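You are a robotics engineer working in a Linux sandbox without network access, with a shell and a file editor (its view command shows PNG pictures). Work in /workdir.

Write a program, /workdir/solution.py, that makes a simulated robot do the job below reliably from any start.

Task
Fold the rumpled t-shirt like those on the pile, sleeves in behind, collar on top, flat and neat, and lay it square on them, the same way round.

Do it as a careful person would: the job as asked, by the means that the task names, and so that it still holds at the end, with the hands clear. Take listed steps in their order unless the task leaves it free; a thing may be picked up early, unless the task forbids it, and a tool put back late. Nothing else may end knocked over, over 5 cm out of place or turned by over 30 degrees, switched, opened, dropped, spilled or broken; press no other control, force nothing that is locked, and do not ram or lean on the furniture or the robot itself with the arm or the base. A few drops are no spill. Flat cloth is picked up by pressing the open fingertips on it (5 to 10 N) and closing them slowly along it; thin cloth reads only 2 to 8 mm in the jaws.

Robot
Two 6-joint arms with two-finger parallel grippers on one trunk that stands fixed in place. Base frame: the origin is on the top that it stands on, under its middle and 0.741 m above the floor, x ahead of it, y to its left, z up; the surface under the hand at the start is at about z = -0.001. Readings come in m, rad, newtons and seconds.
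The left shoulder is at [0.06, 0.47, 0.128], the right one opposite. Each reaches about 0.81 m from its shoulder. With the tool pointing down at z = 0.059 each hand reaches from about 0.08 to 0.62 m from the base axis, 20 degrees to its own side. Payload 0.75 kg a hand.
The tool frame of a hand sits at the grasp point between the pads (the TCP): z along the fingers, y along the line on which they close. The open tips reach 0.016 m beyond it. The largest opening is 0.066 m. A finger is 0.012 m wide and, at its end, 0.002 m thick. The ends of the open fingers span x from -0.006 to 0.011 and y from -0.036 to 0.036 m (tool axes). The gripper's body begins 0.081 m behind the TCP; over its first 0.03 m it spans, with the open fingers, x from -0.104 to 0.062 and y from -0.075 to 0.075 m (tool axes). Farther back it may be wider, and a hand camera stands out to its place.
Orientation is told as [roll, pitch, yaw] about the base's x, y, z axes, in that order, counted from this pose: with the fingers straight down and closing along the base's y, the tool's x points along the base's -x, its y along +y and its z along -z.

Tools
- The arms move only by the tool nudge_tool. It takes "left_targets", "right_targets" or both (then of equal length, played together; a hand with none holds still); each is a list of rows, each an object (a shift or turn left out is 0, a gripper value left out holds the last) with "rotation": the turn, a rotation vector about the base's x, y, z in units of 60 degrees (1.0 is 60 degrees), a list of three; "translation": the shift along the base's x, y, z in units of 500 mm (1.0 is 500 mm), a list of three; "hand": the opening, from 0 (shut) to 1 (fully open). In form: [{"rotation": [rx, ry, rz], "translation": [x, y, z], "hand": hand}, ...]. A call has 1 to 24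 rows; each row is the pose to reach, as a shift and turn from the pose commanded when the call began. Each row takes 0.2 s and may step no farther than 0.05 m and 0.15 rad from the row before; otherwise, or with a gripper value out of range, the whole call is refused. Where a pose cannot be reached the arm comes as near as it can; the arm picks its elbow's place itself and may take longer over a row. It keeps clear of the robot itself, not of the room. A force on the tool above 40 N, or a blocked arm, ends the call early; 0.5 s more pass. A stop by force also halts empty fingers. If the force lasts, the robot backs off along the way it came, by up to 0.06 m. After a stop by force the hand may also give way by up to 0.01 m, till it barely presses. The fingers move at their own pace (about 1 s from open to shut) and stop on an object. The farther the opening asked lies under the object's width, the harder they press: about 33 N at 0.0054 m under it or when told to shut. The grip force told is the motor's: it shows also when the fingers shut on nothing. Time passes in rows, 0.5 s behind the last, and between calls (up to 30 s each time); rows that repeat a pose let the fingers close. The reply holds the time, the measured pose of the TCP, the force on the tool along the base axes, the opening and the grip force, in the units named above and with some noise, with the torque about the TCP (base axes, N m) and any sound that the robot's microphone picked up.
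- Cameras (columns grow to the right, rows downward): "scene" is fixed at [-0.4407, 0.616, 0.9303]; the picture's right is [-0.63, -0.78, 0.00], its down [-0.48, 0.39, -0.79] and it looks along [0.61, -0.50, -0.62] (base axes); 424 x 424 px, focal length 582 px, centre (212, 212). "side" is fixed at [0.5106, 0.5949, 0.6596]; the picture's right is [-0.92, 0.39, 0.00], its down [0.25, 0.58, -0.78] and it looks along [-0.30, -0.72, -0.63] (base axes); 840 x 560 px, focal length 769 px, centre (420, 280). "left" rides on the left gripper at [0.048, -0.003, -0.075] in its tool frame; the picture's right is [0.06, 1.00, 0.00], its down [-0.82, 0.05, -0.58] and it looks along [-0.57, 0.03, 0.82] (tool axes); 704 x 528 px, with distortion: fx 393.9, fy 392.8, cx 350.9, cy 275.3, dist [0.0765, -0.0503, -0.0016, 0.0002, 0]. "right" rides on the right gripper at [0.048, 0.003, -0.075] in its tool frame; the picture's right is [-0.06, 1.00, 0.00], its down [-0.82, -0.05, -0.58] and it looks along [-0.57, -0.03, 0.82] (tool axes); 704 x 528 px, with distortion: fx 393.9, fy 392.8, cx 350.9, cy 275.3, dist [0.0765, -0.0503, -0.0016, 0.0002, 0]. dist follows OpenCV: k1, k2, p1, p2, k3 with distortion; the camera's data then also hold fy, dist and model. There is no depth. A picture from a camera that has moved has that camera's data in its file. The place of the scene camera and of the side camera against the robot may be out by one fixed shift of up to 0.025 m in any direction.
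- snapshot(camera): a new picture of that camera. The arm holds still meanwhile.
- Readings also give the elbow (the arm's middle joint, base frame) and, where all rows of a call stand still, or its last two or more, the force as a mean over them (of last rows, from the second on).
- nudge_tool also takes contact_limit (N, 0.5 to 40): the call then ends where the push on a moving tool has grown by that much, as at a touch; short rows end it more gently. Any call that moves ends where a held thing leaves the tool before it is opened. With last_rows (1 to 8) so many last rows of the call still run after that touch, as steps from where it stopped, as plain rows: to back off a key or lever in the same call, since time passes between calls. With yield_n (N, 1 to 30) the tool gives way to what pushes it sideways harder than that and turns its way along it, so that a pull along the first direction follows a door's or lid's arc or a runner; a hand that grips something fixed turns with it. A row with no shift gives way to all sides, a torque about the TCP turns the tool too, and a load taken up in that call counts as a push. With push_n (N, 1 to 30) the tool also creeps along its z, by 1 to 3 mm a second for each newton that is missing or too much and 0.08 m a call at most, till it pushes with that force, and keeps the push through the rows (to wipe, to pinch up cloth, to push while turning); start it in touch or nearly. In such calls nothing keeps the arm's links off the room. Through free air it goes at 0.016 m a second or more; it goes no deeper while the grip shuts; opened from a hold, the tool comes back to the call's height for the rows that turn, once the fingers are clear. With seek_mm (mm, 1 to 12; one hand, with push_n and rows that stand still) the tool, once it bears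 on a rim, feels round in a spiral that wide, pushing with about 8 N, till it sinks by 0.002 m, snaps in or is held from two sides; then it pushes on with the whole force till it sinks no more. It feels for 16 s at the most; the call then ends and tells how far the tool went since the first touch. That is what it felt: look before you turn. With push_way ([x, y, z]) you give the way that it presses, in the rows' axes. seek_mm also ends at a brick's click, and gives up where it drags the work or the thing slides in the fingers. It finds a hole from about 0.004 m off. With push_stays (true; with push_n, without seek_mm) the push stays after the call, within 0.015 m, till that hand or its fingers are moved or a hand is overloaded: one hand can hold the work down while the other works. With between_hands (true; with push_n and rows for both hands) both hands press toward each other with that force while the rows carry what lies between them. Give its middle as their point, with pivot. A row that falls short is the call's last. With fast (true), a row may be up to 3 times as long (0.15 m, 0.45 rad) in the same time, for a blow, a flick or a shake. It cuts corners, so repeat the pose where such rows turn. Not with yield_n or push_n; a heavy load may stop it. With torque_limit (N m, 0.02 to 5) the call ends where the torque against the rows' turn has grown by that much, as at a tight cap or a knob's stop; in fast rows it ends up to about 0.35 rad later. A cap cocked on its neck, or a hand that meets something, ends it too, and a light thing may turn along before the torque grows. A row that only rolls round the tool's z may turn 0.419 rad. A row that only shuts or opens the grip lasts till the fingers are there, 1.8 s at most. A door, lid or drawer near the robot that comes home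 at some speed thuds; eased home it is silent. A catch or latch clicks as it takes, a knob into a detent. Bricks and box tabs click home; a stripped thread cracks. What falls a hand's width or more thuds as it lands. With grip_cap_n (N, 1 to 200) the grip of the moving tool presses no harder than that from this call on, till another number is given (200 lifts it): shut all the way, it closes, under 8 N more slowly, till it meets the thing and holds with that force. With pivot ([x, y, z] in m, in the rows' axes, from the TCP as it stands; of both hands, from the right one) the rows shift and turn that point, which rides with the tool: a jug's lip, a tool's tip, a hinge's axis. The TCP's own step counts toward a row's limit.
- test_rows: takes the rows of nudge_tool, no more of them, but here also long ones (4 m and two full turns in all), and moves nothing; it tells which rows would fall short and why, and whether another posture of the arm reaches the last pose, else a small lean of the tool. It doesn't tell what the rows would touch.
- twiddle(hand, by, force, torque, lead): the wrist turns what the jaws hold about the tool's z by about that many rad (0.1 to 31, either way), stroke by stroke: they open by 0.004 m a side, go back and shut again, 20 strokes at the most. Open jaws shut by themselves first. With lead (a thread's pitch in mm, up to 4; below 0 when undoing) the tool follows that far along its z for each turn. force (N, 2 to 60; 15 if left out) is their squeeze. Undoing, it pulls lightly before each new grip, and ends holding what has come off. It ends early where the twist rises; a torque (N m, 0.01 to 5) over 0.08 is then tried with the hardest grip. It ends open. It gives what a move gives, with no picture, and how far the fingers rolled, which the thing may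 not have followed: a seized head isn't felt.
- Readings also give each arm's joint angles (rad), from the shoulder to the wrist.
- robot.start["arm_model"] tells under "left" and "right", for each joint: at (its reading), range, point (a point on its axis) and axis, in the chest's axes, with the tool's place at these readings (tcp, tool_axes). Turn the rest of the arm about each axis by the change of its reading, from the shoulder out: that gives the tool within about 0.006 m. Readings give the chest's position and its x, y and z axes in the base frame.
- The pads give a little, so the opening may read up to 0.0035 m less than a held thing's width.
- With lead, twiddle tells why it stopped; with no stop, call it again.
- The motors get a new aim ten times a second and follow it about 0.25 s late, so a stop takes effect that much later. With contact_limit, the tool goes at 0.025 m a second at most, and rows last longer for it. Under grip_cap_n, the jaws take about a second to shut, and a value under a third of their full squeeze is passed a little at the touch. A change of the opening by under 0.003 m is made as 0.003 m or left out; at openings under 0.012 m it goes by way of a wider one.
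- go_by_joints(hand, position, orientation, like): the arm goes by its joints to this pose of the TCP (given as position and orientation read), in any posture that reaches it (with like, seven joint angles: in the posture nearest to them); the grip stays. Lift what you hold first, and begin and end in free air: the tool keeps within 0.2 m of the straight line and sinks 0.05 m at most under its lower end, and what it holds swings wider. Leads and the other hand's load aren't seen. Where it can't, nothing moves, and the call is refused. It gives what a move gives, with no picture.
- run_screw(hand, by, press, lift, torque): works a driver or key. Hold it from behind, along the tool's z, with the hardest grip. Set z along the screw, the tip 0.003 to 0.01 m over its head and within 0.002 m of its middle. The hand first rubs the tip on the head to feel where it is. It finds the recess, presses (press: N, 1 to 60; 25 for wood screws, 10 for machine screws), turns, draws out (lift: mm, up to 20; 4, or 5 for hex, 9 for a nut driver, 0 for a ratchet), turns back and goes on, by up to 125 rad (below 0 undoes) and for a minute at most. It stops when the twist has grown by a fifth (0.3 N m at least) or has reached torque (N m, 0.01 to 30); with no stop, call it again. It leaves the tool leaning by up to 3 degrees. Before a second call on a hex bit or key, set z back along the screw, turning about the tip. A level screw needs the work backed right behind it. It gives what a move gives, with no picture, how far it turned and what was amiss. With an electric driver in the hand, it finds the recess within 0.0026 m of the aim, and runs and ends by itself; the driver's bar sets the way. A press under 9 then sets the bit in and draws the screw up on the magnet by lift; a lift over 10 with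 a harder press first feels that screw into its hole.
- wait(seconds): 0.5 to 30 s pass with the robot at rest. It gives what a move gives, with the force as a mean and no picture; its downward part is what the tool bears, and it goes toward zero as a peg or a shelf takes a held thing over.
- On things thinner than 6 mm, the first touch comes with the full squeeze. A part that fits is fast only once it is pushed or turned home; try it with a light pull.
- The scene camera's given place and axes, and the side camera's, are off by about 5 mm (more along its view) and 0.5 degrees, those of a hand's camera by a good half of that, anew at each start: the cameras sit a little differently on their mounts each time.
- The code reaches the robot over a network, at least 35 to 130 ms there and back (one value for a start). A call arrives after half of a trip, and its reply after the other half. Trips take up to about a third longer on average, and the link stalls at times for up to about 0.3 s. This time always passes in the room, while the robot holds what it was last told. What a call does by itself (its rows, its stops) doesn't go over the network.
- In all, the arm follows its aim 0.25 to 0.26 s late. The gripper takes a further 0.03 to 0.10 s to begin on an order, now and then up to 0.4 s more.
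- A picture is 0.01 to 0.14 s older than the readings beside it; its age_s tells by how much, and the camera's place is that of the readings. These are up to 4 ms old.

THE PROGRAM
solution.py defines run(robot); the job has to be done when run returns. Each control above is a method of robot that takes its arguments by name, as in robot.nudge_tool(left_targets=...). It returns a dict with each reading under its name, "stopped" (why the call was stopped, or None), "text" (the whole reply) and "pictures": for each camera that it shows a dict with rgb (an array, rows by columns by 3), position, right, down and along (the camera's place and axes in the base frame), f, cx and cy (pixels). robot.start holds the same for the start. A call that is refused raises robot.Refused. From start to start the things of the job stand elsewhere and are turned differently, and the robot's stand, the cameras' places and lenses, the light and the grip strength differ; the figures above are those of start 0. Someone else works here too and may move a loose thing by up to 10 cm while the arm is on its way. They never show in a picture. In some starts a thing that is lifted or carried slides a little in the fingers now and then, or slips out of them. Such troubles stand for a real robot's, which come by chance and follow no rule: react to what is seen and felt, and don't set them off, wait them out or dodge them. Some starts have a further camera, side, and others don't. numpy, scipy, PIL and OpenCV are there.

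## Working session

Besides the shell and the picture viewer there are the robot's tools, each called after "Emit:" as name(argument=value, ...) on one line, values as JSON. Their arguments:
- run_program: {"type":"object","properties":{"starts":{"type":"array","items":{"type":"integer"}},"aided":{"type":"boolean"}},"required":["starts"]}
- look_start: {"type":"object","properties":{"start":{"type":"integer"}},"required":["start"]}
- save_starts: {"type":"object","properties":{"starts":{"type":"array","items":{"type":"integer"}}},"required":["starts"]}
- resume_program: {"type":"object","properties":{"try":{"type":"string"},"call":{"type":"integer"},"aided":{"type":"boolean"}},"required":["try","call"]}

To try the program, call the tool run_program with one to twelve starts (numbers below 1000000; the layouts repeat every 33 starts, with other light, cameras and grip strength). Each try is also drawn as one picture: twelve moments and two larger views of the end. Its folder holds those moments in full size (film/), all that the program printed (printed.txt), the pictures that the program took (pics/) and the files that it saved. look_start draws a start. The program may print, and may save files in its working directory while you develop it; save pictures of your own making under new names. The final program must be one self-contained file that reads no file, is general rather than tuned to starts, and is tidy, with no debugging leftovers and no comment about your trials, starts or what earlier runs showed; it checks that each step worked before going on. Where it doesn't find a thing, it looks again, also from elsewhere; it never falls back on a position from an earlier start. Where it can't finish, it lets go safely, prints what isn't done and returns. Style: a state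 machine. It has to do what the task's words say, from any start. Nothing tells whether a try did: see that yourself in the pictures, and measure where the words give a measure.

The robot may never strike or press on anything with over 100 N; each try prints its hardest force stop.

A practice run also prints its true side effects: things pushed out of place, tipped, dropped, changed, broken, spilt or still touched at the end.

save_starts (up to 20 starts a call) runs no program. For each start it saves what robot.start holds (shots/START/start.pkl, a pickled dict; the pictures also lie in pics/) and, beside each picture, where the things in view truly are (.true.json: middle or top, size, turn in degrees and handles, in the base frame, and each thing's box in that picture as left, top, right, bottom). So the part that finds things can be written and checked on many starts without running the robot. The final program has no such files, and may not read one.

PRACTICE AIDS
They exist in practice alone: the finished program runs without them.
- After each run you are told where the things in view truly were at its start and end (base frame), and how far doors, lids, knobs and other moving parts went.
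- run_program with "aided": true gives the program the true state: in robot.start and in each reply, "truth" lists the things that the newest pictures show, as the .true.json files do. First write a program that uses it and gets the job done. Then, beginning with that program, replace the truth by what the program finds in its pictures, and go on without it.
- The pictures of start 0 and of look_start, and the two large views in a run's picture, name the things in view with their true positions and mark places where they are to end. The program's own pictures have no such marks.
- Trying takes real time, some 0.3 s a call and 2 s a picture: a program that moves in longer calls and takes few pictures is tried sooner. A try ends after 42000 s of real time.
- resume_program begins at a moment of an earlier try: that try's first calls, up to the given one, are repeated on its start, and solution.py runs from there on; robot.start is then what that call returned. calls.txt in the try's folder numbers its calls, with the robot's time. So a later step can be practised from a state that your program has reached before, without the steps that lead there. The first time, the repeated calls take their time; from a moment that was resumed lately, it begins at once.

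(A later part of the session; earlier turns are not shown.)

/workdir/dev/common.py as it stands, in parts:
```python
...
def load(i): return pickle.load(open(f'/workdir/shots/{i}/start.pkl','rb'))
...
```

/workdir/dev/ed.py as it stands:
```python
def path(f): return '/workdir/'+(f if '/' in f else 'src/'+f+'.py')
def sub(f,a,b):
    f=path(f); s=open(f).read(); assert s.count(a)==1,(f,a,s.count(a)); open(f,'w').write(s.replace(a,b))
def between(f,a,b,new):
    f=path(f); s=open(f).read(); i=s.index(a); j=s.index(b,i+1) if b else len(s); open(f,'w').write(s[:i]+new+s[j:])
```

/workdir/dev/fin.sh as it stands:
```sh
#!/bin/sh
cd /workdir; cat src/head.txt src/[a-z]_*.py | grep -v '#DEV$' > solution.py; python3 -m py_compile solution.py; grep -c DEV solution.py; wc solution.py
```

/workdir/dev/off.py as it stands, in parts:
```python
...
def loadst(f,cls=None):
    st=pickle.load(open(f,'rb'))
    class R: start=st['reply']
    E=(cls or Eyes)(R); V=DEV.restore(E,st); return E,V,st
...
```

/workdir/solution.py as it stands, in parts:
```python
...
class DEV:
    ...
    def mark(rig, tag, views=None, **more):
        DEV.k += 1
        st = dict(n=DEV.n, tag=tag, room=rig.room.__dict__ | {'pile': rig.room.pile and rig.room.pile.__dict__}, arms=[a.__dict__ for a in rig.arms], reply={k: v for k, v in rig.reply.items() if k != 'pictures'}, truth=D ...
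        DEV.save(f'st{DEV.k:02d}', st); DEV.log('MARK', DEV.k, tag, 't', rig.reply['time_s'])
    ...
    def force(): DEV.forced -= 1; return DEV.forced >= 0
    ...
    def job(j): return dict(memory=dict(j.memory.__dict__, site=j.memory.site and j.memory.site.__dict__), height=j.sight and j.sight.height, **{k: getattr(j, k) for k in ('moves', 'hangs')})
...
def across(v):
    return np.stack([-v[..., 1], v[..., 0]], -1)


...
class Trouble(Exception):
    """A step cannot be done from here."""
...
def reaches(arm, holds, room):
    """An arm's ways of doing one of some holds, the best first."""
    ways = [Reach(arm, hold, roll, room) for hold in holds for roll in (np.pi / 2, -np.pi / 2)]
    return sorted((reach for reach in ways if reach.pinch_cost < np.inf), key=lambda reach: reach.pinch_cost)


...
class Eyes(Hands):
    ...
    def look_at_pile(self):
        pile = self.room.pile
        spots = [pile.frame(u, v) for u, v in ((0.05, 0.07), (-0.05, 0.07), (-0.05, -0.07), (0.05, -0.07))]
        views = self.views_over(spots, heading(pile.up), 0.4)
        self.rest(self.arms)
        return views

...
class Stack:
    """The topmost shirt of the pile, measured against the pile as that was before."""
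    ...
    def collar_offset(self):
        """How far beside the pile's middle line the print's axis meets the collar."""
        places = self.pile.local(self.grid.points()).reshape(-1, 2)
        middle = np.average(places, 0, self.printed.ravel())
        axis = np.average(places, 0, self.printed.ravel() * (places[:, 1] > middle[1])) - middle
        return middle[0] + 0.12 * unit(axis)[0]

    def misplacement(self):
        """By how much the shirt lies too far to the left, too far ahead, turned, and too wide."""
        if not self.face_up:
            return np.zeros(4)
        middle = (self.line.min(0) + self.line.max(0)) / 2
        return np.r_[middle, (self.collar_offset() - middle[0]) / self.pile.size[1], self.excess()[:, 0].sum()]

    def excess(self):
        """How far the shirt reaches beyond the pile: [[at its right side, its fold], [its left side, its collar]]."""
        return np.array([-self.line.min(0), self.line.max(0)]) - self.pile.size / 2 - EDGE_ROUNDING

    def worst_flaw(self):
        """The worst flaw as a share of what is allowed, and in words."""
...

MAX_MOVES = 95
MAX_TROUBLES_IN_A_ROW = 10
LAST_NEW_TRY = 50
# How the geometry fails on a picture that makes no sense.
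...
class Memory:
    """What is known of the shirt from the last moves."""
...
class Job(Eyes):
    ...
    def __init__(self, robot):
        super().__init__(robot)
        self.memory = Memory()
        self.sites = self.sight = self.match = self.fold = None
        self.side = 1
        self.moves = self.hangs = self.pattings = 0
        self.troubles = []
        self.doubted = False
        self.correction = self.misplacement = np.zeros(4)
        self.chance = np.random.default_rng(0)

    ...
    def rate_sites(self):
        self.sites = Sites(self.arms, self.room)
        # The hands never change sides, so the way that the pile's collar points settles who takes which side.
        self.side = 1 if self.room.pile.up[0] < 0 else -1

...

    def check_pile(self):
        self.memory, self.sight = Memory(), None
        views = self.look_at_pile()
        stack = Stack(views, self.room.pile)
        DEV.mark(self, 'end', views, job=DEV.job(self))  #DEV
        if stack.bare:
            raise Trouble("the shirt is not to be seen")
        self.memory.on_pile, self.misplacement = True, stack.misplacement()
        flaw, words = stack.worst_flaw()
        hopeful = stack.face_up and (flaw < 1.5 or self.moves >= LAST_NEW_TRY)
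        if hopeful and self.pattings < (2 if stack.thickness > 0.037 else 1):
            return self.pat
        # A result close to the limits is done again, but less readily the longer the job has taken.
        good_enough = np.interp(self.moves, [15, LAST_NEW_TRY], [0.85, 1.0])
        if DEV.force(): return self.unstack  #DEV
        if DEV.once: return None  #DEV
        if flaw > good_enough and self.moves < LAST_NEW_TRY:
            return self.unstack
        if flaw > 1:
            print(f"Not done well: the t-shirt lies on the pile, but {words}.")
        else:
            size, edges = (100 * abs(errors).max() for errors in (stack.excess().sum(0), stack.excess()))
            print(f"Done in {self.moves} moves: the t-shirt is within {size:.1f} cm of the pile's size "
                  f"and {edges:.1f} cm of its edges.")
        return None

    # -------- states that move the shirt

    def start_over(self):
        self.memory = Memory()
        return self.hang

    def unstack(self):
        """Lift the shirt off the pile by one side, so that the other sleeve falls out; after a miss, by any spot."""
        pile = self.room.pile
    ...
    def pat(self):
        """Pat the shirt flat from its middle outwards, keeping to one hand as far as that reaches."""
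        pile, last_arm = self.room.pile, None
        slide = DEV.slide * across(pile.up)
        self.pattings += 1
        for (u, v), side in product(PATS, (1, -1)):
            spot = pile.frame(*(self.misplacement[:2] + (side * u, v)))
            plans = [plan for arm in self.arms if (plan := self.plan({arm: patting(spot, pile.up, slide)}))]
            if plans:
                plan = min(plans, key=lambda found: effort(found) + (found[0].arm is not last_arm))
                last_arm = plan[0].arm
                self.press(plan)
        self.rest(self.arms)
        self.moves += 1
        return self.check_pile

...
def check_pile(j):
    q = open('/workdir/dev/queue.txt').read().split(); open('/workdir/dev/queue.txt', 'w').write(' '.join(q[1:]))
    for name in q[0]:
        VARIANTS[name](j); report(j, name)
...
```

View /workdir/pics/m.png

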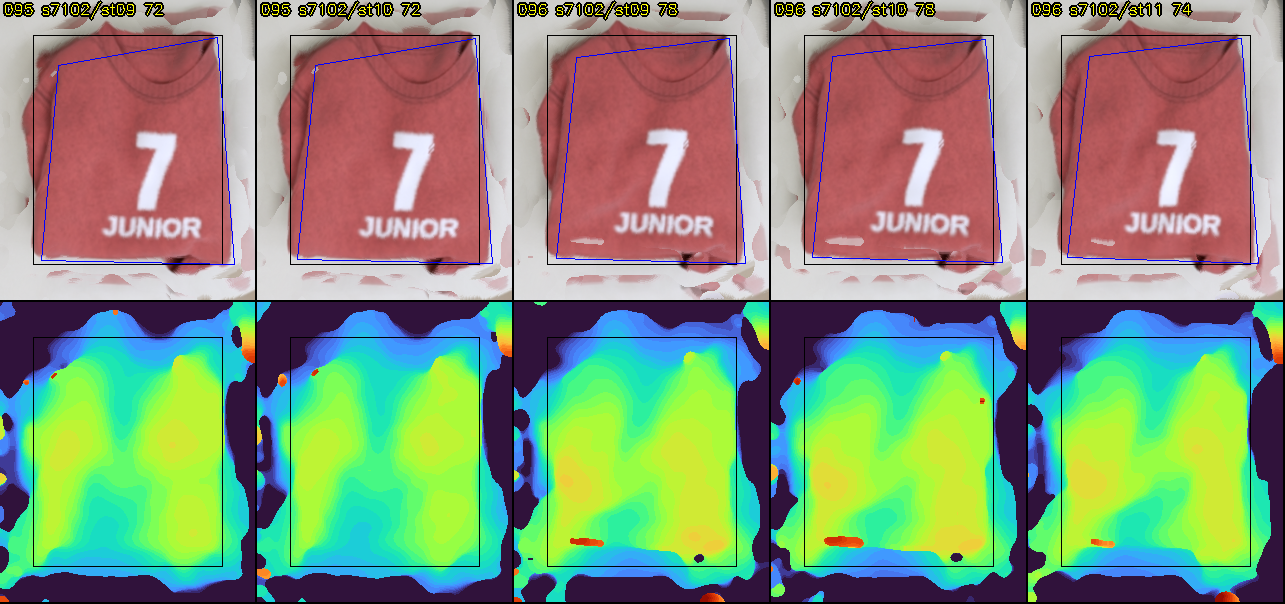

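```bash
cd /workdir/dev && cat > e_slide2.py <<'EOF'
from ed import *
sub('i_job','''        slide = DEV.slide * across(pile.up)
''','''        slide = np.clip(-0.5 * self.laid.collar_offset(), -0.008, 0.008) * across(pile.up)
''')
sub('i_job','''"""Pat the shirt flat from its middle outwards, keeping to one hand as far as that reaches."""''',
 '''"""Pat the shirt flat and ease its collar towards the middle, keeping to one hand as far as that reaches."""''')
sub('i_job','self.sites = self.sight = self.match = self.fold = None','self.sites = self.sight = self.match = self.fold = self.laid = None')
between('i_job','    def check_pile(self):','    # -------- states that move','''    def check_pile(self):
        self.memory, self.sight = Memory(), None
        laid = self.laid = Stack(self.look_at_pile(), self.room.pile)
        DEV.mark(self, 'end', laid.views, job=DEV.job(self))  #DEV
        if laid.bare:
            raise Trouble("the shirt is not to be seen")
        self.memory.on_pile, self.misplacement = True, laid.misplacement()
        flaw, words = laid.worst_flaw()
        if laid.face_up and (flaw < 1.5 or self.moves >= LAST_NEW_TRY):
            rounds = 2 if laid.thickness > 0.037 or abs(laid.collar_offset()) > 0.015 else 1
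            if self.pattings < rounds:
                return self.pat
        # A result close to the limits is done again, but less readily the longer the job has taken.
        good_enough = np.interp(self.moves, [20, LAST_NEW_TRY], [0.82, 1.0])
        if DEV.force(): return self.unstack  #DEV
        if DEV.once: return None  #DEV
        if flaw > good_enough and self.moves < LAST_NEW_TRY:
            return self.unstack
        if flaw > 1:
            print(f"Not done well: the t-shirt lies on the pile, but {words}.")
        else:
            size, edges = (100 * abs(errors).max() for errors in (laid.excess().sum(0), laid.excess()))
            print(f"Done in {self.moves} moves: the t-shirt is within {size:.1f} cm of the pile's size and {edges:.1f} cm "
                  f"of its edges, its collar {100 * abs(laid.collar_offset()):.1f} cm from the middle.")
        return None

''')
sub('i_job','MAX_MOVES = 95','MAX_MOVES = 105')
sub('i_job','LAST_NEW_TRY = 50','LAST_NEW_TRY = 60')
EOF
PYTHONPATH=. python3 e_slide2.py; cat > t70.py <<'EOF'
from off import *
DEV.quiet=True; DEV.once=False
for d in sorted(glob.glob('/workdir/runs/094_*')):
    f=sorted(glob.glob(d+'/st*.pkl'))[-1]; E,V,st=loadst(f,Job); L=[]; E.press=lambda p:L.append(p[0]); E.rest=lambda a:0; E.look_at_pile=lambda:V; s=E.check_pile; E.rate_sites()
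    try:
        while s: print(s.__name__,end=' '); s=s()
    except StopAsyncIteration: print('planned')
EOF
python3 t70.py; sh fin.sh; awk 'length>125{print FNR": "length}' ../solution.py; cp ../solution.py solution_097.py
```

```text
check_pile pat check_pile unstack planned
check_pile pat check_pile Done in 1 moves: the t-shirt is within 1.0 cm of the pile's size and 0.7 cm of its edges, its collar 0.6 cm from the middle.
check_pile pat check_pile pat check_pile Done in 2 moves: the t-shirt is within 1.4 cm of the pile's size and 1.6 cm of its edges, its collar 1.9 cm from the middle.
check_pile pat check_pile pat check_pile unstack planned
check_pile pat check_pile pat check_pile Done in 2 moves: the t-shirt is within 0.4 cm of the pile's size and 0.8 cm of its edges, its collar 1.6 cm from the middle.
check_pile unstack planned
check_pile pat check_pile pat check_pile unstack planned
check_pile pat check_pile Done in 1 moves: the t-shirt is within 0.5 cm of the pile's size and 1.0 cm of its edges, its collar 1.2 cm from the middle.
check_pile pat check_pile Done in 1 moves: the t-shirt is within 0.3 cm of the pile's size and 0.4 cm of its edges, its collar 0.7 cm from the middle.
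check_pile pat check_pile Done in 1 moves: the t-shirt is within 0.7 cm of the pile's size and 0.7 cm of its edges, its collar 1.1 cm from the middle.
check_pile pat check_pile Done in 1 moves: the t-shirt is within 0.7 cm of the pile's size and 0.6 cm of its edges, its collar 0.2 cm from the middle.
check_pile pat check_pile pat check_pile unstack planned
0
  2162  13060 106174 solution.py
```

Emit:
run_program(starts=[825,1728,3568,4730,6368,6451,6852,5561,2274,13234,18341,25643])

```text
start 825: the program ran to its end; ended at 1442 s after 722 calls; force stops 0; side effects: none; picture: runs/097_start825/film.png
truly, at the start (base frame, m): red t-shirt middle [0.285, 0.187, 0.014], its own corners (two of the hem, then the upper outer ends) [[0.239, 0.157, -0.005], [0.288, 0.194, -0.006], [0.327, 0.131, -0.007], [0.225, 0.295, -0.007]], the middle of its top edge [0.325, 0.229, -0.006], 21% lying open; folded red t-shirt middle [0.16, -0.212, 0.023], turned -112.0 degrees; folded red t-shirt middle [0.17, -0.215, 0.002], turned -115.0 degrees
truly, at the end (base frame, m): red t-shirt middle [0.15, -0.2, 0.045], its own corners (two of the hem, then the upper outer ends) [[0.259, -0.175, 0.039], [0.206, -0.269, 0.043], [0.166, -0.206, 0.04], [0.158, -0.183, 0.036]], the middle of its top edge [0.262, -0.247, 0.035], 30% lying open; folded red t-shirt middle [0.16, -0.212, 0.023], turned -112.0 degrees; folded red t-shirt middle [0.17, -0.215, 0.002], turned -115.0 degrees
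Done in 28 moves: the t-shirt is within 1.8 cm of the pile's size and 1.7 cm of its edges, its collar 0.2 cm from the middle.

start 1728: the program ran to its end; ended at 549 s after 276 calls; force stops 0; side effects: none; picture: runs/097_start1728/film.png
truly, at the start (base frame, m): red t-shirt middle [0.073, 0.207, 0.016], its own corners (two of the hem, then the upper outer ends) [[0.02, 0.192, -0.003], [0.078, 0.212, -0.004], [0.096, 0.14, -0.004], [0.048, 0.327, -0.004]], the middle of its top edge [0.124, 0.234, -0.004], 22% lying open; folded red t-shirt middle [0.246, -0.15, 0.026], turned -59.0 degrees; folded red t-shirt middle [0.252, -0.139, 0.005], turned -61.0 degrees
truly, at the end (base frame, m): red t-shirt middle [0.232, -0.16, 0.048], its own corners (two of the hem, then the upper outer ends) [[0.29, -0.078, 0.05], [0.307, -0.132, 0.043], [0.251, -0.143, 0.037], [0.217, -0.125, 0.039]], the middle of its top edge [0.335, -0.094, 0.038], 28% lying open; folded red t-shirt middle [0.246, -0.15, 0.026], turned -59.0 degrees; folded red t-shirt middle [0.252, -0.139, 0.005], turned -61.0 degrees
Done in 9 moves: the t-shirt is within 0.3 cm of the pile's size and 0.5 cm of its edges, its collar 0.4 cm from the middle.

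start 3568: the program ran to its end; ended at 515 s after 272 calls; force stops 0; side effects: none; picture: runs/097_start3568/film.png
truly, at the start (base frame, m): red t-shirt middle [0.176, -0.145, 0.016], its own corners (two of the hem, then the upper outer ends) [[0.219, -0.11, -0.003], [0.174, -0.152, -0.004], [0.129, -0.094, -0.005], [0.247, -0.246, -0.004]], the middle of its top edge [0.14, -0.191, -0.004], 22% lying open; folded red t-shirt middle [0.075, 0.208, 0.026], turned 104.0 degrees
truly, at the end (base frame, m): red t-shirt middle [0.088, 0.211, 0.047], its own corners (two of the hem, then the upper outer ends) [[0.016, 0.136, 0.047], [-0.011, 0.241, 0.05], [0.067, 0.195, 0.051], [0.073, 0.18, 0.043]], the middle of its top edge [-0.027, 0.181, 0.039], 29% lying open; folded red t-shirt middle [0.075, 0.208, 0.026], turned 104.0 degrees; folded red t-shirt middle [0.066, 0.202, 0.004], turned 101.0 degrees
Done in 9 moves: the t-shirt is within 0.3 cm of the pile's size and 0.3 cm of its edges, its collar 0.7 cm from the middle.

start 4730: the program ran to its end; ended at 598 s after 315 calls; force stops 0; side effects: none; picture: runs/097_start4730/film.png
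truly, at the start (base frame, m): red t-shirt middle [0.247, -0.237, 0.016], its own corners (two of the hem, then the upper outer ends) [[0.299, -0.219, -0.003], [0.242, -0.243, -0.004], [0.22, -0.172, -0.005], [0.278, -0.356, -0.004]], the middle of its top edge [0.197, -0.267, -0.004], 22% lying open; folded red t-shirt middle [0.232, 0.229, 0.025], turned 82.0 degrees; folded red t-shirt middle [0.222, 0.23, 0.004], turned 80.0 degrees
truly, at the end (base frame, m): red t-shirt middle [0.243, 0.226, 0.048], its own corners (two of the hem, then the upper outer ends) [[0.147, 0.199, 0.044], [0.176, 0.264, 0.047], [0.236, 0.304, 0.038], [0.235, 0.217, 0.037]], the middle of its top edge [0.119, 0.24, 0.037], 27% lying open; folded red t-shirt middle [0.232, 0.229, 0.025], turned 82.0 degrees; folded red t-shirt middle [0.222, 0.23, 0.004], turned 80.0 degrees
Done in 11 moves: the t-shirt is within 0.5 cm of the pile's size and 0.8 cm of its edges, its collar 0.0 cm from the middle.

start 6368: the program ran to its end; ended at 1808 s after 908 calls; force stops 0; side effects: none; picture: runs/097_start6368/film.png
truly, at the start (base frame, m): red t-shirt middle [0.178, 0.188, 0.019], its own corners (two of the hem, then the upper outer ends) [[0.124, 0.177, 0.0], [0.184, 0.192, -0.001], [0.195, 0.12, -0.002], [0.163, 0.31, -0.001]], the middle of its top edge [0.231, 0.211, -0.001], 22% lying open; folded red t-shirt middle [0.174, -0.252, 0.028], turned -67.0 degrees; folded red t-shirt middle [0.182, -0.238, 0.007], turned -70.0 degrees
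truly, at the end (base frame, m): red t-shirt middle [0.153, -0.259, 0.05], its own corners (two of the hem, then the upper outer ends) [[0.217, -0.229, 0.04], [0.242, -0.283, 0.053], [0.189, -0.216, 0.053], [0.138, -0.206, 0.04]], the middle of its top edge [0.266, -0.226, 0.04], 29% lying open; folded red t-shirt middle [0.174, -0.256, 0.028], turned -65.0 degrees; folded red t-shirt middle [0.182, -0.244, 0.007], turned -68.0 degrees
Done in 37 moves: the t-shirt is within 1.1 cm of the pile's size and 1.0 cm of its edges, its collar 0.8 cm from the middle.

start 6451: the program ran to its end; ended at 534 s after 264 calls; force stops 0; side effects: none; picture: runs/097_start6451/film.png
truly, at the start (base frame, m): red t-shirt middle [0.26, -0.056, 0.012], its own corners (two of the hem, then the upper outer ends) [[0.31, -0.032, -0.007], [0.256, -0.062, -0.008], [0.226, 0.005, -0.009], [0.306, -0.171, -0.008]], the middle of its top edge [0.214, -0.092, -0.008], 22% lying open; folded red t-shirt middle [0.183, 0.23, 0.021], turned 92.0 degrees; folded red t-shirt middle [0.173, 0.225, 0.0], turned 89.0 degrees
truly, at the end (base frame, m): red t-shirt middle [0.183, 0.236, 0.043], its own corners (two of the hem, then the upper outer ends) [[0.108, 0.179, 0.046], [0.106, 0.246, 0.041], [0.171, 0.314, 0.033], [0.153, 0.254, 0.048]], the middle of its top edge [0.062, 0.217, 0.024], 29% lying open; folded red t-shirt middle [0.183, 0.23, 0.021], turned 92.0 degrees; folded red t-shirt middle [0.173, 0.225, 0.0], turned 89.0 degrees
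Done in 8 moves: the t-shirt is within 0.9 cm of the pile's size and 1.5 cm of its edges, its collar 0.3 cm from the middle.

start 6852: the program ran to its end; ended at 507 s after 254 calls; force stops 0; side effects: none; picture: runs/097_start6852/film.png
truly, at the start (base frame, m): red t-shirt middle [0.15, -0.158, 0.018], its own corners (two of the hem, then the upper outer ends) [[0.196, -0.127, -0.001], [0.146, -0.164, -0.002], [0.108, -0.101, -0.003], [0.21, -0.265, -0.002]], the middle of its top edge [0.109, -0.199, -0.002], 22% lying open; folded red t-shirt middle [0.268, 0.304, 0.028], turned 76.0 degrees; folded red t-shirt middle [0.258, 0.304, 0.006], turned 74.0 degrees
truly, at the end (base frame, m): red t-shirt middle [0.264, 0.301, 0.049], its own corners (two of the hem, then the upper outer ends) [[0.164, 0.261, 0.053], [0.205, 0.342, 0.043], [0.283, 0.366, 0.042], [0.239, 0.331, 0.046]], the middle of its top edge [0.148, 0.319, 0.035], 29% lying open; folded red t-shirt middle [0.267, 0.307, 0.028], turned 77.0 degrees; folded red t-shirt middle [0.258, 0.307, 0.006], turned 74.0 degrees
Done in 8 moves: the t-shirt is within 1.8 cm of the pile's size and 1.7 cm of its edges, its collar 1.1 cm from the middle.

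start 5561: the program ran to its end; ended at 1403 s after 719 calls; force stops 0; side effects: none; picture: runs/097_start5561/film.png
truly, at the start (base frame, m): red t-shirt middle [0.194, -0.159, 0.012], its own corners (two of the hem, then the upper outer ends) [[0.243, -0.132, -0.007], [0.191, -0.165, -0.008], [0.157, -0.099, -0.009], [0.246, -0.27, -0.008]], the middle of its top edge [0.151, -0.197, -0.008], 22% lying open; folded red t-shirt middle [0.279, 0.204, 0.021], turned 92.0 degrees; folded red t-shirt middle [0.267, 0.196, 0.0], turned 90.0 degrees
truly, at the end (base frame, m): red t-shirt middle [0.299, 0.2, 0.043], its own corners (two of the hem, then the upper outer ends) [[0.245, 0.187, 0.033], [0.219, 0.269, 0.044], [0.282, 0.166, 0.033], [0.303, 0.18, 0.033]], the middle of its top edge [0.177, 0.213, 0.033], 27% lying open; folded red t-shirt middle [0.275, 0.212, 0.021], turned 93.0 degrees; folded red t-shirt middle [0.262, 0.203, 0.0], turned 90.0 degrees
Done in 27 moves: the t-shirt is within 0.5 cm of the pile's size and 1.1 cm of its edges, its collar 0.6 cm from the middle.

start 2274: the program ran to its end; ended at 554 s after 279 calls; force stops 0; side effects: none; picture: runs/097_start2274/film.png
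truly, at the start (base frame, m): red t-shirt middle [0.168, -0.042, 0.02], its own corners (two of the hem, then the upper outer ends) [[0.219, -0.021, 0.002], [0.164, -0.048, 0.0], [0.138, 0.021, 0.0], [0.207, -0.159, 0.0]], the middle of its top edge [0.121, -0.076, 0.0], 22% lying open; folded red t-shirt middle [0.127, 0.224, 0.03], turned 72.0 degrees; folded red t-shirt middle [0.117, 0.222, 0.009], turned 69.0 degrees
truly, at the end (base frame, m): red t-shirt middle [0.141, 0.219, 0.051], its own corners (two of the hem, then the upper outer ends) [[0.038, 0.211, 0.049], [0.069, 0.247, 0.041], [0.125, 0.21, 0.041], [0.105, 0.222, 0.041]], the middle of its top edge [0.025, 0.265, 0.042], 29% lying open; folded red t-shirt middle [0.127, 0.224, 0.03], turned 72.0 degrees; folded red t-shirt middle [0.117, 0.222, 0.009], turned 69.0 degrees
Done in 9 moves: the t-shirt is within 0.7 cm of the pile's size and 0.4 cm of its edges, its collar 1.0 cm from the middle.

start 13234: the program ran to its end; ended at 579 s after 297 calls; force stops 0; side effects: none; picture: runs/097_start13234/film.png
truly, at the start (base frame, m): red t-shirt middle [0.187, 0.11, 0.02], its own corners (two of the hem, then the upper outer ends) [[0.157, 0.064, 0.001], [0.187, 0.117, 0.0], [0.248, 0.076, -0.001], [0.088, 0.184, -0.001]], the middle of its top edge [0.207, 0.164, 0.0], 22% lying open; folded red t-shirt middle [0.301, -0.235, 0.029], turned -109.0 degrees; folded red t-shirt middle [0.309, -0.229, 0.008], turned -111.0 degrees
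truly, at the end (base frame, m): red t-shirt middle [0.286, -0.234, 0.051], its own corners (two of the hem, then the upper outer ends) [[0.386, -0.201, 0.052], [0.337, -0.263, 0.045], [0.284, -0.237, 0.041], [0.344, -0.212, 0.04]], the middle of its top edge [0.406, -0.271, 0.041], 30% lying open; folded red t-shirt middle [0.301, -0.234, 0.029], turned -109.0 degrees; folded red t-shirt middle [0.309, -0.229, 0.008], turned -111.0 degrees
Done in 10 moves: the t-shirt is within 1.8 cm of the pile's size and 1.3 cm of its edges, its collar 1.1 cm from the middle.

start 18341: the program ran to its end; ended at 2800 s after 1386 calls; force stops 0; side effects: none; picture: runs/097_start18341/film.png
truly, at the start (base frame, m): red t-shirt middle [0.206, -0.056, 0.016], its own corners (two of the hem, then the upper outer ends) [[0.158, -0.083, -0.003], [0.21, -0.05, -0.004], [0.244, -0.115, -0.005], [0.154, 0.056, -0.004]], the middle of its top edge [0.25, -0.017, -0.004], 22% lying open; folded red t-shirt middle [0.261, -0.314, 0.025], turned -117.0 degrees; folded red t-shirt middle [0.269, -0.311, 0.004], turned -120.0 degrees
truly, at the end (base frame, m): red t-shirt middle [0.257, -0.299, 0.047], its own corners (two of the hem, then the upper outer ends) [[0.327, -0.302, 0.038], [0.287, -0.363, 0.055], [0.277, -0.281, 0.047], [0.302, -0.306, 0.037]], the middle of its top edge [0.363, -0.37, 0.038], 29% lying open; folded red t-shirt middle [0.261, -0.314, 0.025], turned -117.0 degrees; folded red t-shirt middle [0.269, -0.311, 0.004], turned -120.0 degrees
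Done in 57 moves: the t-shirt is within 2.2 cm of the pile's size and 1.9 cm of its edges, its collar 0.6 cm from the middle.

start 25643: the program ran to its end; ended at 604 s after 279 calls; force stops 0; side effects: none; picture: runs/097_start25643/film.png
truly, at the start (base frame, m): red t-shirt middle [0.09, 0.137, 0.015], its own corners (two of the hem, then the upper outer ends) [[0.035, 0.138, -0.004], [0.096, 0.141, -0.005], [0.093, 0.067, -0.006], [0.101, 0.26, -0.005]], the middle of its top edge [0.147, 0.149, -0.005], 22% lying open
truly, at the end (base frame, m): red t-shirt middle [-0.073, -0.166, 0.048], its own corners (two of the hem, then the upper outer ends) [[0.007, -0.171, 0.049], [-0.018, -0.236, 0.043], [-0.088, -0.175, 0.036], [-0.065, -0.104, 0.036]], the middle of its top edge [0.042, -0.233, 0.032], 28% lying open; folded red t-shirt middle [-0.065, -0.171, 0.025], turned -118.0 degrees
Done in 9 moves: the t-shirt is within 0.8 cm of the pile's size and 1.1 cm of its edges, its collar 0.7 cm from the middle.
```

```bash
cd /workdir/dev && cmp ../solution.py solution_097.py && echo same && cat fv.py && ls ../runs | grep 097
```

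```text
same
import sys,glob,json,cv2,numpy as np
# fv.py RUN which(-1..-4) cols starts : crops of final pile views
run=sys.argv[1]; ks=[int(k) for k in sys.argv[2].split(',')]; cols=int(sys.argv[3]); ims=[]
for s in sys.argv[4:]:
    fs=sorted(glob.glob(f'/workdir/runs/{run}_start{s}/pics/*.png'),key=lambda f:int(f.split('/')[-1].split('_')[0]))
    for k in ks:
        im=cv2.imread(fs[k]); b,g,r=[im[...,i].astype(float) for i in range(3)]
        m=((r>1.5*g)&(r>1.5*b)&(r>40)).astype(np.uint8); m=cv2.morphologyEx(m,cv2.MORPH_OPEN,np.ones((5,5)))
        n,l,st,c=cv2.connectedComponentsWithStats(m); i=1+np.argmax(st[1:,4]/(60+np.hypot(*(c[1:]-[352,240]).T)))
        cx,cy=c[i]; S=400; z=S/380
        o=cv2.warpAffine(im,np.array([[z,0,S/2-z*cx],[0,z,S/2-z*cy]]),(S,S),flags=cv2.INTER_CUBIC)
        gain=150/np.median(r[l==i]); o=np.clip(o*gain,0,255).astype(np.uint8)
        t=f'{s} {k}'; cv2.putText(o,t,(3,16),0,0.55,(0,0,0),3);cv2.putText(o,t,(3,16),0,0.55,(0,255,255),1); ims.append(o)
ims+=[ims[0]*0]*(-len(ims)%cols)
cv2.imwrite('/workdir/pics/m.png',np.vstack([np.hstack(ims[i:i+cols]) for i in range(0,len(ims),cols)]))
097_start13234
097_start1728
097_start18341
097_start2274
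097_start25643
097_start3568
097_start4730
097_start5561
097_start6368
097_start6451
097_start6852
097_start825
```

```bash
cd /workdir/dev && python3 fv.py 097 -1 4 825 1728 3568 4730 6368 6451 6852 5561 2274 13234 18341 25643; ls -la ../pics/m.png
```

```text
-rw-r--r-- 1 agent agent 2423054 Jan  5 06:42 ../pics/m.png
```

View /workdir/pics/m.png

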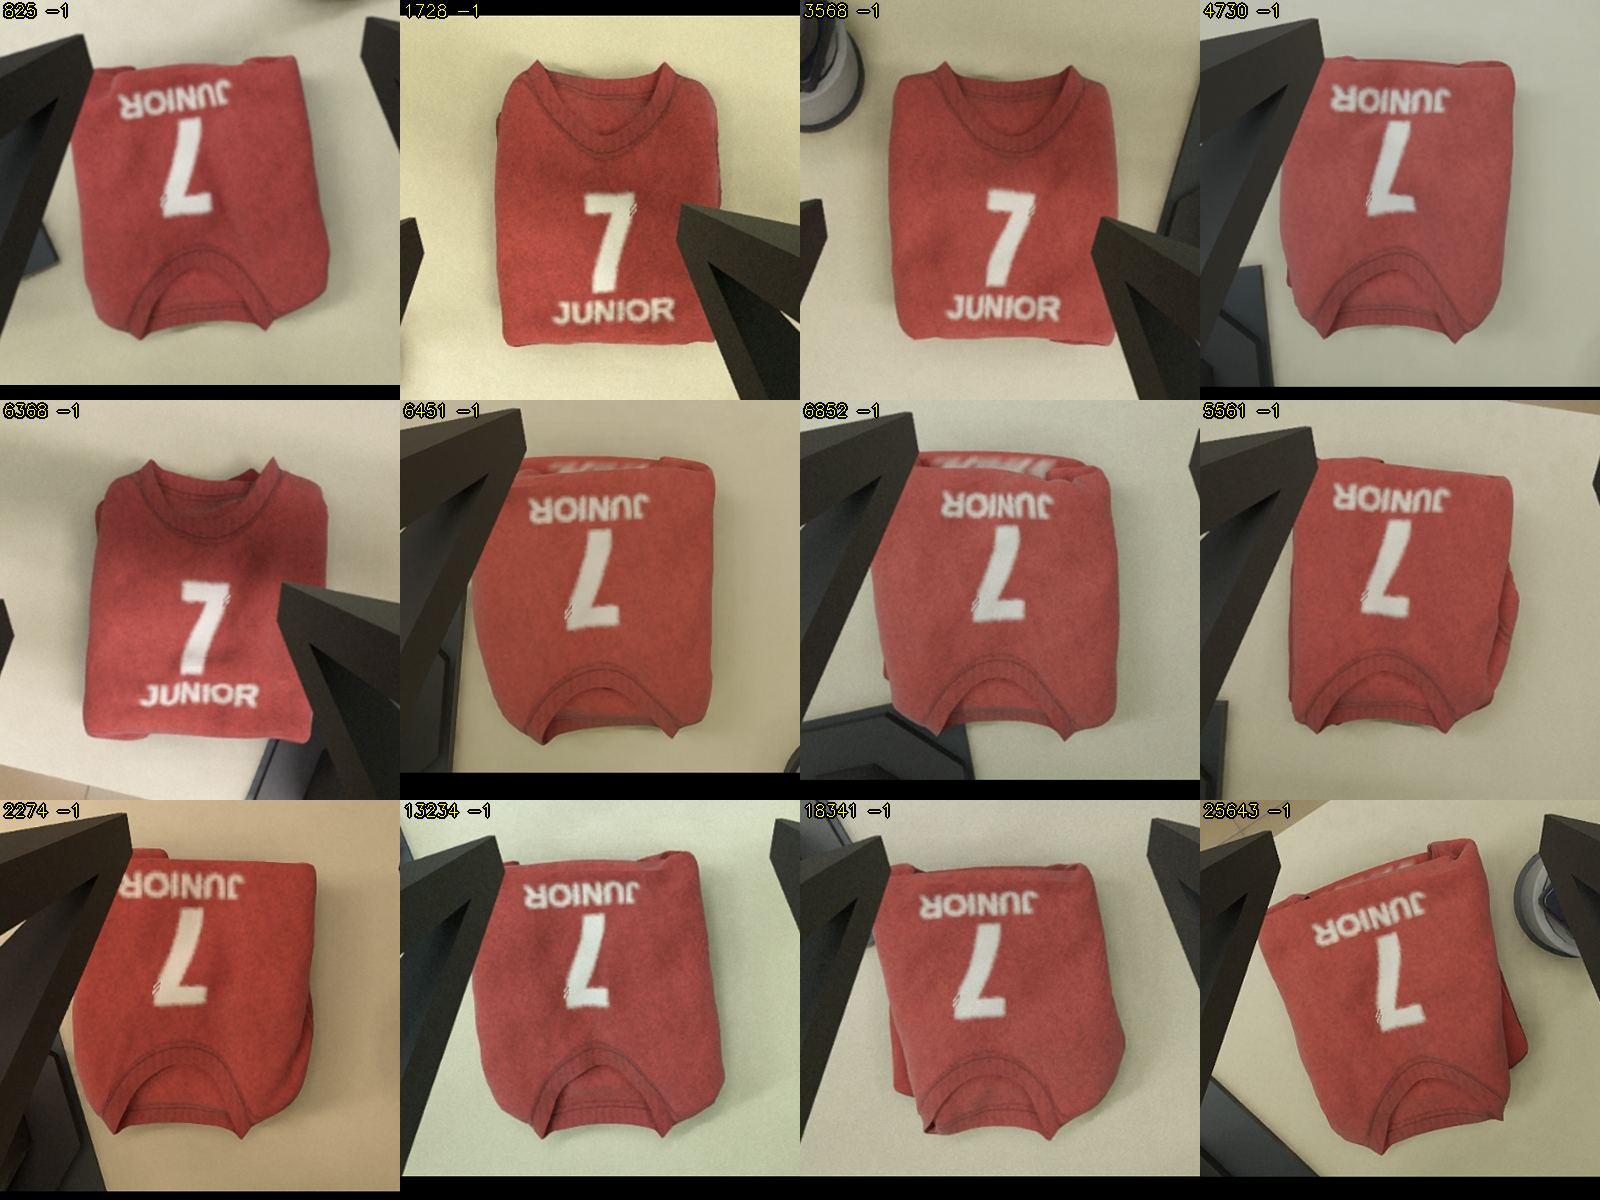

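```bash
cd /workdir/dev && cat mkend.py; cat hm.py; timeout 550 python3 mkend.py 097 825 1728 3568 4730 6368 6451 6852 5561 2274 13234 18341 25643 2>&1 | tail -20
```

```text
from off import *
# mkend.py RUN starts : rebuild calibration + an 'end' mark (st99.pkl) from the pictures of a clean run
DEV.quiet=True
LOC={'left':([48.3,-3.4,-77.2],[-490.4,-461.1,1457.7]),'right':([47.1,3.2,-75.8],[-469.4,-500.4,1575.2])}
def files(d): return sorted(glob.glob(d+'/pics/*.png'),key=lambda f:int(f.split('/')[-1].split('_')[0]))
def view(f,arms):
    n=f[:-4].split('_')[-1]; a=arms[n=='right']; p=json.load(open(f[:-4]+'.json')); p['rgb']=cv2.imread(f)[...,::-1].copy()
    R=np.stack([p[k] for k in ('right','down','along')],1); U,_,W=np.linalg.svd(R); A=U@W@rot(np.array(LOC[n][1])/1e3).T
    q,_=a.solve(np.array(p['position'])-A@np.array(LOC[n][0])/1e3,A); return View(p,a,q)
if __name__=='__main__':
  ref=pickle.load(open('/workdir/runs/089_start125/st09.pkl','rb'))
  for s in sys.argv[2:]:
    d=f'/workdir/runs/{sys.argv[1]}_start{s}'; fs=[f for f in files(d) if '/000_' not in f]
    class R: start=ref['reply']
    E=Eyes(R); V=[view(f,E.arms) for f in fs[:18]]
    E.room.table=calibrate(E.arms,V,[])[0]; E.room.table=calibrate(E.arms,V,[])[0]; E.map_room(V)
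    E.room.pile=find_pile(V,E.room.table+PILE_HEIGHT)
    B=[view(f,E.arms) for f in fs[-10:-6]]; E.room.pile=find_pile(B,E.room.pile.top,E.room.pile)
    F=[view(f,E.arms) for f in fs[-4:]]; S=Stack(F,E.room.pile)
    print(s,round(E.room.table,4),E.room.pile.centre,S.worst_flaw(),S.excess().ravel()*1e3,flush=True)
    st=dict(ref,room=E.room.__dict__|{'pile':E.room.pile.__dict__},arms=[a.__dict__ for a in E.arms],truth=None,views=DEV.views(F),before=DEV.views(B),tag='end')
    pickle.dump(st,open(d+'/st99.pkl','wb'))
from off import *
# hm.py cols files : height maps by plane sweep, in the pile's frame (or packet's)
def sweep(V,g,zs,win=5):
    best=[];cols=[]
    for z in zs:
        ims=[];ws=[];cs=[]
        for v in V:
            rgb,free=v.from_above(g,z); a=np.log(rgb.astype('f4').sum(2)+20); a=cv2.GaussianBlur(a,(0,0),0.8)-cv2.GaussianBlur(a,(0,0),4)
            a/=np.sqrt(cv2.GaussianBlur(a*a,(0,0),4))+0.004; ims.append(a); ws.append(grow(free,-6).astype('f4')); cs.append(rgb/v.table_colour())
        ims=np.array(ims);ws=np.array(ws);n=ws.sum(0);s=(ims*ws).sum(0);q=(ims*ims*ws).sum(0)
        best.append(cv2.GaussianBlur(s*s-q,(0,0),win)/(cv2.GaussianBlur(n*(n-1),(0,0),win)+0.5)); cols.append((np.array(cs)*ws[...,None]).sum(0)/(n[...,None]+1e-6))
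    B=ndimage.gaussian_filter1d(np.array(best),1,axis=0); B=B+np.array([cv2.GaussianBlur(b,(0,0),12) for b in B])
    k=cv2.medianBlur(B.argmax(0).astype('u1'),9); return zs[k],np.take_along_axis(np.array(cols),k[None,...,None].astype(int),0)[0]
class RG(Grid):
    def __init__(s,c,up,half,step): Grid.__init__(s,(-half,-half*0.85),(half,half*0.85),step); s.f=Frame(c,up)
    def points(s): p=Grid.points(s); return s.f(p[...,1],p[...,0])
    def px(s,p): u,v=s.f.local(np.array(p[:2])); return px(s,(v,u))
if __name__=='__main__':
  A=[];B=[]
  for f in sys.argv[2:]:
    E,V,st=loadst(f); P=E.room.pile; g=RG(P.centre,P.up,0.15,0.001); z0=0.03
    if st['tag']!='end':
        F=Folded(Sight(V,E.room,0.012),st['job']['memory']['collar_way']); g=RG(F.frame(0,0.11),F.frame.up,0.15,0.001); z0=0
    H,C=sweep(V,g,E.room.table+np.arange(0,z0+0.07,0.002))
    im=np.clip(C*220,0,255).astype('u1').copy(); h=cv2.applyColorMap(np.clip((H-E.room.table-z0)/0.07*255,0,255).astype('u1'),cv2.COLORMAP_TURBO)[...,::-1].copy()
    for i in (im,h):
        cv2.rectangle(i,px(g,(0.1145,0.0945)),px(g,(-0.1145,-0.0945)),(0,0,0))
    if st['truth']: cv2.polylines(im,[np.array([g.px(p) for p in st['truth']['corners']])],True,(0,0,255))
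    A.append(label(im,f.split('runs/')[-1].replace('_start',' s')[:-4]+' %d'%(st['truth']['top_z']*1e3-E.room.table*1e3 if st['truth'] else 0)));B.append(h)
  tile(A+B*(sys.argv[1][0]!="+"),int(sys.argv[1]))
AttributeError: 'NoneType' object has no attribute 'centre'
```

```bash
cd /workdir/dev && cat sq2.py; ls ../runs/097_start5561 ../runs/097_start5561/film; cat ../runs/097_start5561/printed.txt | tail
```

```text
from mkend import *
run,s,cols=sys.argv[1:4]; d=f'/workdir/runs/{run}_start{s}'; E,_,st=loadst(d+'/st99.pkl'); fs=[f for f in files(d) if '/000_' not in f][18:]
groups=[];last=None
for f in fs:
    z=json.load(open(f[:-4]+'.json'))['position'][2]; kind='look' if z>0.3 else 'hover'
    if kind!=last: groups.append((kind,[]))
    groups[-1][1].append(f); last=kind
ims=[]
for i,(k,g) in enumerate(groups):
    if k!='look': continue
    nxt=''.join(f[:-4].split('_')[-1][0] for f in groups[i+1][1]) if i+1<len(groups) else ''
    V=[view(f,E.arms) for f in g]; n=int(sys.argv[4]) if len(sys.argv)>4 else 170
    try: im,_=draw_sight(Sight(V,E.room),E,half=0.28,n=n)
    except Exception as e:
        c=E.room.pile.centre; im=np.clip(Mosaic(V[:4],Grid(c-.17,c+.17,.34/n),E.room.pile.top+.025).colour*220,0,255).astype('u1')
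    ims.append(label(im,f"{len(ims)} {g[0].split('/')[-1].split('_')[0]} {nxt}"))
tile(ims,int(cols))
../runs/097_start5561:
calls.txt
film
film.png
pics
printed.txt
solution.py

../runs/097_start5561/film:
00_0s.png
01_38s.png
02_104s.png
03_152s.png
04_215s.png
05_333s.png
06_462s.png
07_708s.png
08_833s.png
09_983s.png
10_1214s.png
11_1403s.png
Done in 27 moves: the t-shirt is within 0.5 cm of the pile's size and 1.1 cm of its edges, its collar 0.6 cm from the middle.
```

```bash
cd /workdir/dev && cat rej.py; python3 - <<'E'
import glob,json
for s in (1728,825):
    d=f'/workdir/runs/097_start{s}'
    fs=sorted(glob.glob(d+'/pics/*.png'),key=lambda f:int(f.split('/')[-1].split('_')[0]))
    for f in fs[-24:]:
        print(f.split('/')[-1],[round(x,3) for x in json.load(open(f[:-4]+'.json'))['position']])
E
grep -n "def pat\|def inspect\|def stack\|def lay\|def check" ../solution.py
```

```text
from mkend import *
import hm
# rej.py RUN starts: every stack of a clean run (saved as st9N.pkl), with the packet before it
run=sys.argv[1]; A=[];Bs=[]
for s in sys.argv[2:]:
    d=f'/workdir/runs/{run}_start{s}'; E,_,st=loadst(d+'/st99.pkl'); fs=[f for f in files(d) if '/000_' not in f][18:]
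    P=np.array([json.load(open(f[:-4]+'.json'))['position'] for f in fs]); ref=P[-4:]
    hit=[i for i in range(len(P)-3) if norm(P[i:i+4]-ref).max()<0.03]; k=0
    for i in hit:
        if i-6 not in hit: continue
        B=[view(f,E.arms) for f in fs[i-6:i-2]]; pile=find_pile(B,E.room.pile.top,E.room.pile); F=[view(f,E.arms) for f in fs[i:i+4]]; S=Stack(F,pile)
        print(s,k,fs[i].split('/')[-1],np.round(S.worst_flaw()[0],2),S.worst_flaw()[1],np.round(S.excess().ravel()*1e3),round(S.collar_offset()*1e3),S.misplacement())
        g=hm.RG(pile.centre,pile.up,0.15,0.0016); H,C=hm.sweep(F,g,E.room.table+np.arange(0,0.1,0.003),3); im=np.clip(C*220,0,255).astype('u1').copy()
        cv2.rectangle(im,px(g,(0.1145,0.0945)),px(g,(-0.1145,-0.0945)),(0,0,0)); A.append(label(im,f'{s} {k}'))
        j=i-7
        while P[j,2]>0.3: j-=1
        V=[view(f,E.arms) for f in fs[j+1:i-6]]; Si=Sight(V,E.room,0.012); im,_=draw_sight(Si,E,half=0.135,n=160); Bs.append(im); k+=1
n=int(np.ceil(len(A)/np.ceil(len(A)/10))); ims=[]
for i in range(0,len(A),n): ims+=A[i:i+n]+[A[0]*0]*(n-len(A[i:i+n]))+Bs[i:i+n]+[A[0]*0]*(n-len(A[i:i+n]))
tile(ims,n)
206_left.png [0.107, 0.078, 0.161]
218_left.png [0.214, 0.224, 0.436]
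220_left.png [0.309, 0.151, 0.437]
222_left.png [0.388, 0.308, 0.435]
224_left.png [0.329, 0.364, 0.438]
227_left.png [0.375, 0.452, 0.154]
237_left.png [0.316, 0.142, 0.429]
239_left.png [0.389, 0.233, 0.429]
241_left.png [0.275, 0.32, 0.434]
244_left.png [0.202, 0.225, 0.43]
247_right.png [0.283, -0.082, 0.391]
249_right.png [0.336, -0.161, 0.39]
251_right.png [0.217, -0.238, 0.396]
253_right.png [0.164, -0.155, 0.391]
257_right.png [0.261, 0.097, 0.13]
258_left.png [0.428, 0.23, 0.161]
271_right.png [0.284, -0.081, 0.39]
273_right.png [0.335, -0.161, 0.39]
275_right.png [0.216, -0.236, 0.395]
277_right.png [0.165, -0.153, 0.393]
312_right.png [0.285, -0.08, 0.389]
314_right.png [0.336, -0.159, 0.39]
316_right.png [0.217, -0.235, 0.394]
318_right.png [0.166, -0.153, 0.392]
678_left.png [0.161, -0.046, 0.152]
687_left.png [0.233, 0.114, 0.423]
689_left.png [0.337, 0.058, 0.423]
691_left.png [0.422, 0.218, 0.42]
693_left.png [0.309, 0.271, 0.431]
696_left.png [0.339, 0.353, 0.161]
705_left.png [0.357, 0.054, 0.425]
707_left.png [0.403, 0.159, 0.423]
709_left.png [0.275, 0.217, 0.431]
711_left.png [0.228, 0.105, 0.431]
714_right.png [0.243, -0.189, 0.397]
716_right.png [0.205, -0.278, 0.396]
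718_right.png [0.074, -0.225, 0.399]
720_right.png [0.113, -0.137, 0.396]
724_right.png [0.328, -0.04, 0.121]
725_left.png [0.421, 0.21, 0.144]
736_right.png [0.245, -0.189, 0.397]
738_right.png [0.206, -0.277, 0.398]
740_right.png [0.077, -0.224, 0.399]
742_right.png [0.114, -0.134, 0.397]
775_right.png [0.244, -0.189, 0.396]
777_right.png [0.206, -0.277, 0.398]
779_right.png [0.073, -0.225, 0.4]
781_right.png [0.113, -0.134, 0.396]
1694:def stacking(start, size, aim, side, bow, spare=0.0):
1732:def patting(spot, up, slide):
1829:    def inspect(self):
1887:    def check_pile(self):
2074:    def stack(self):
2090:    def pat(self):
```

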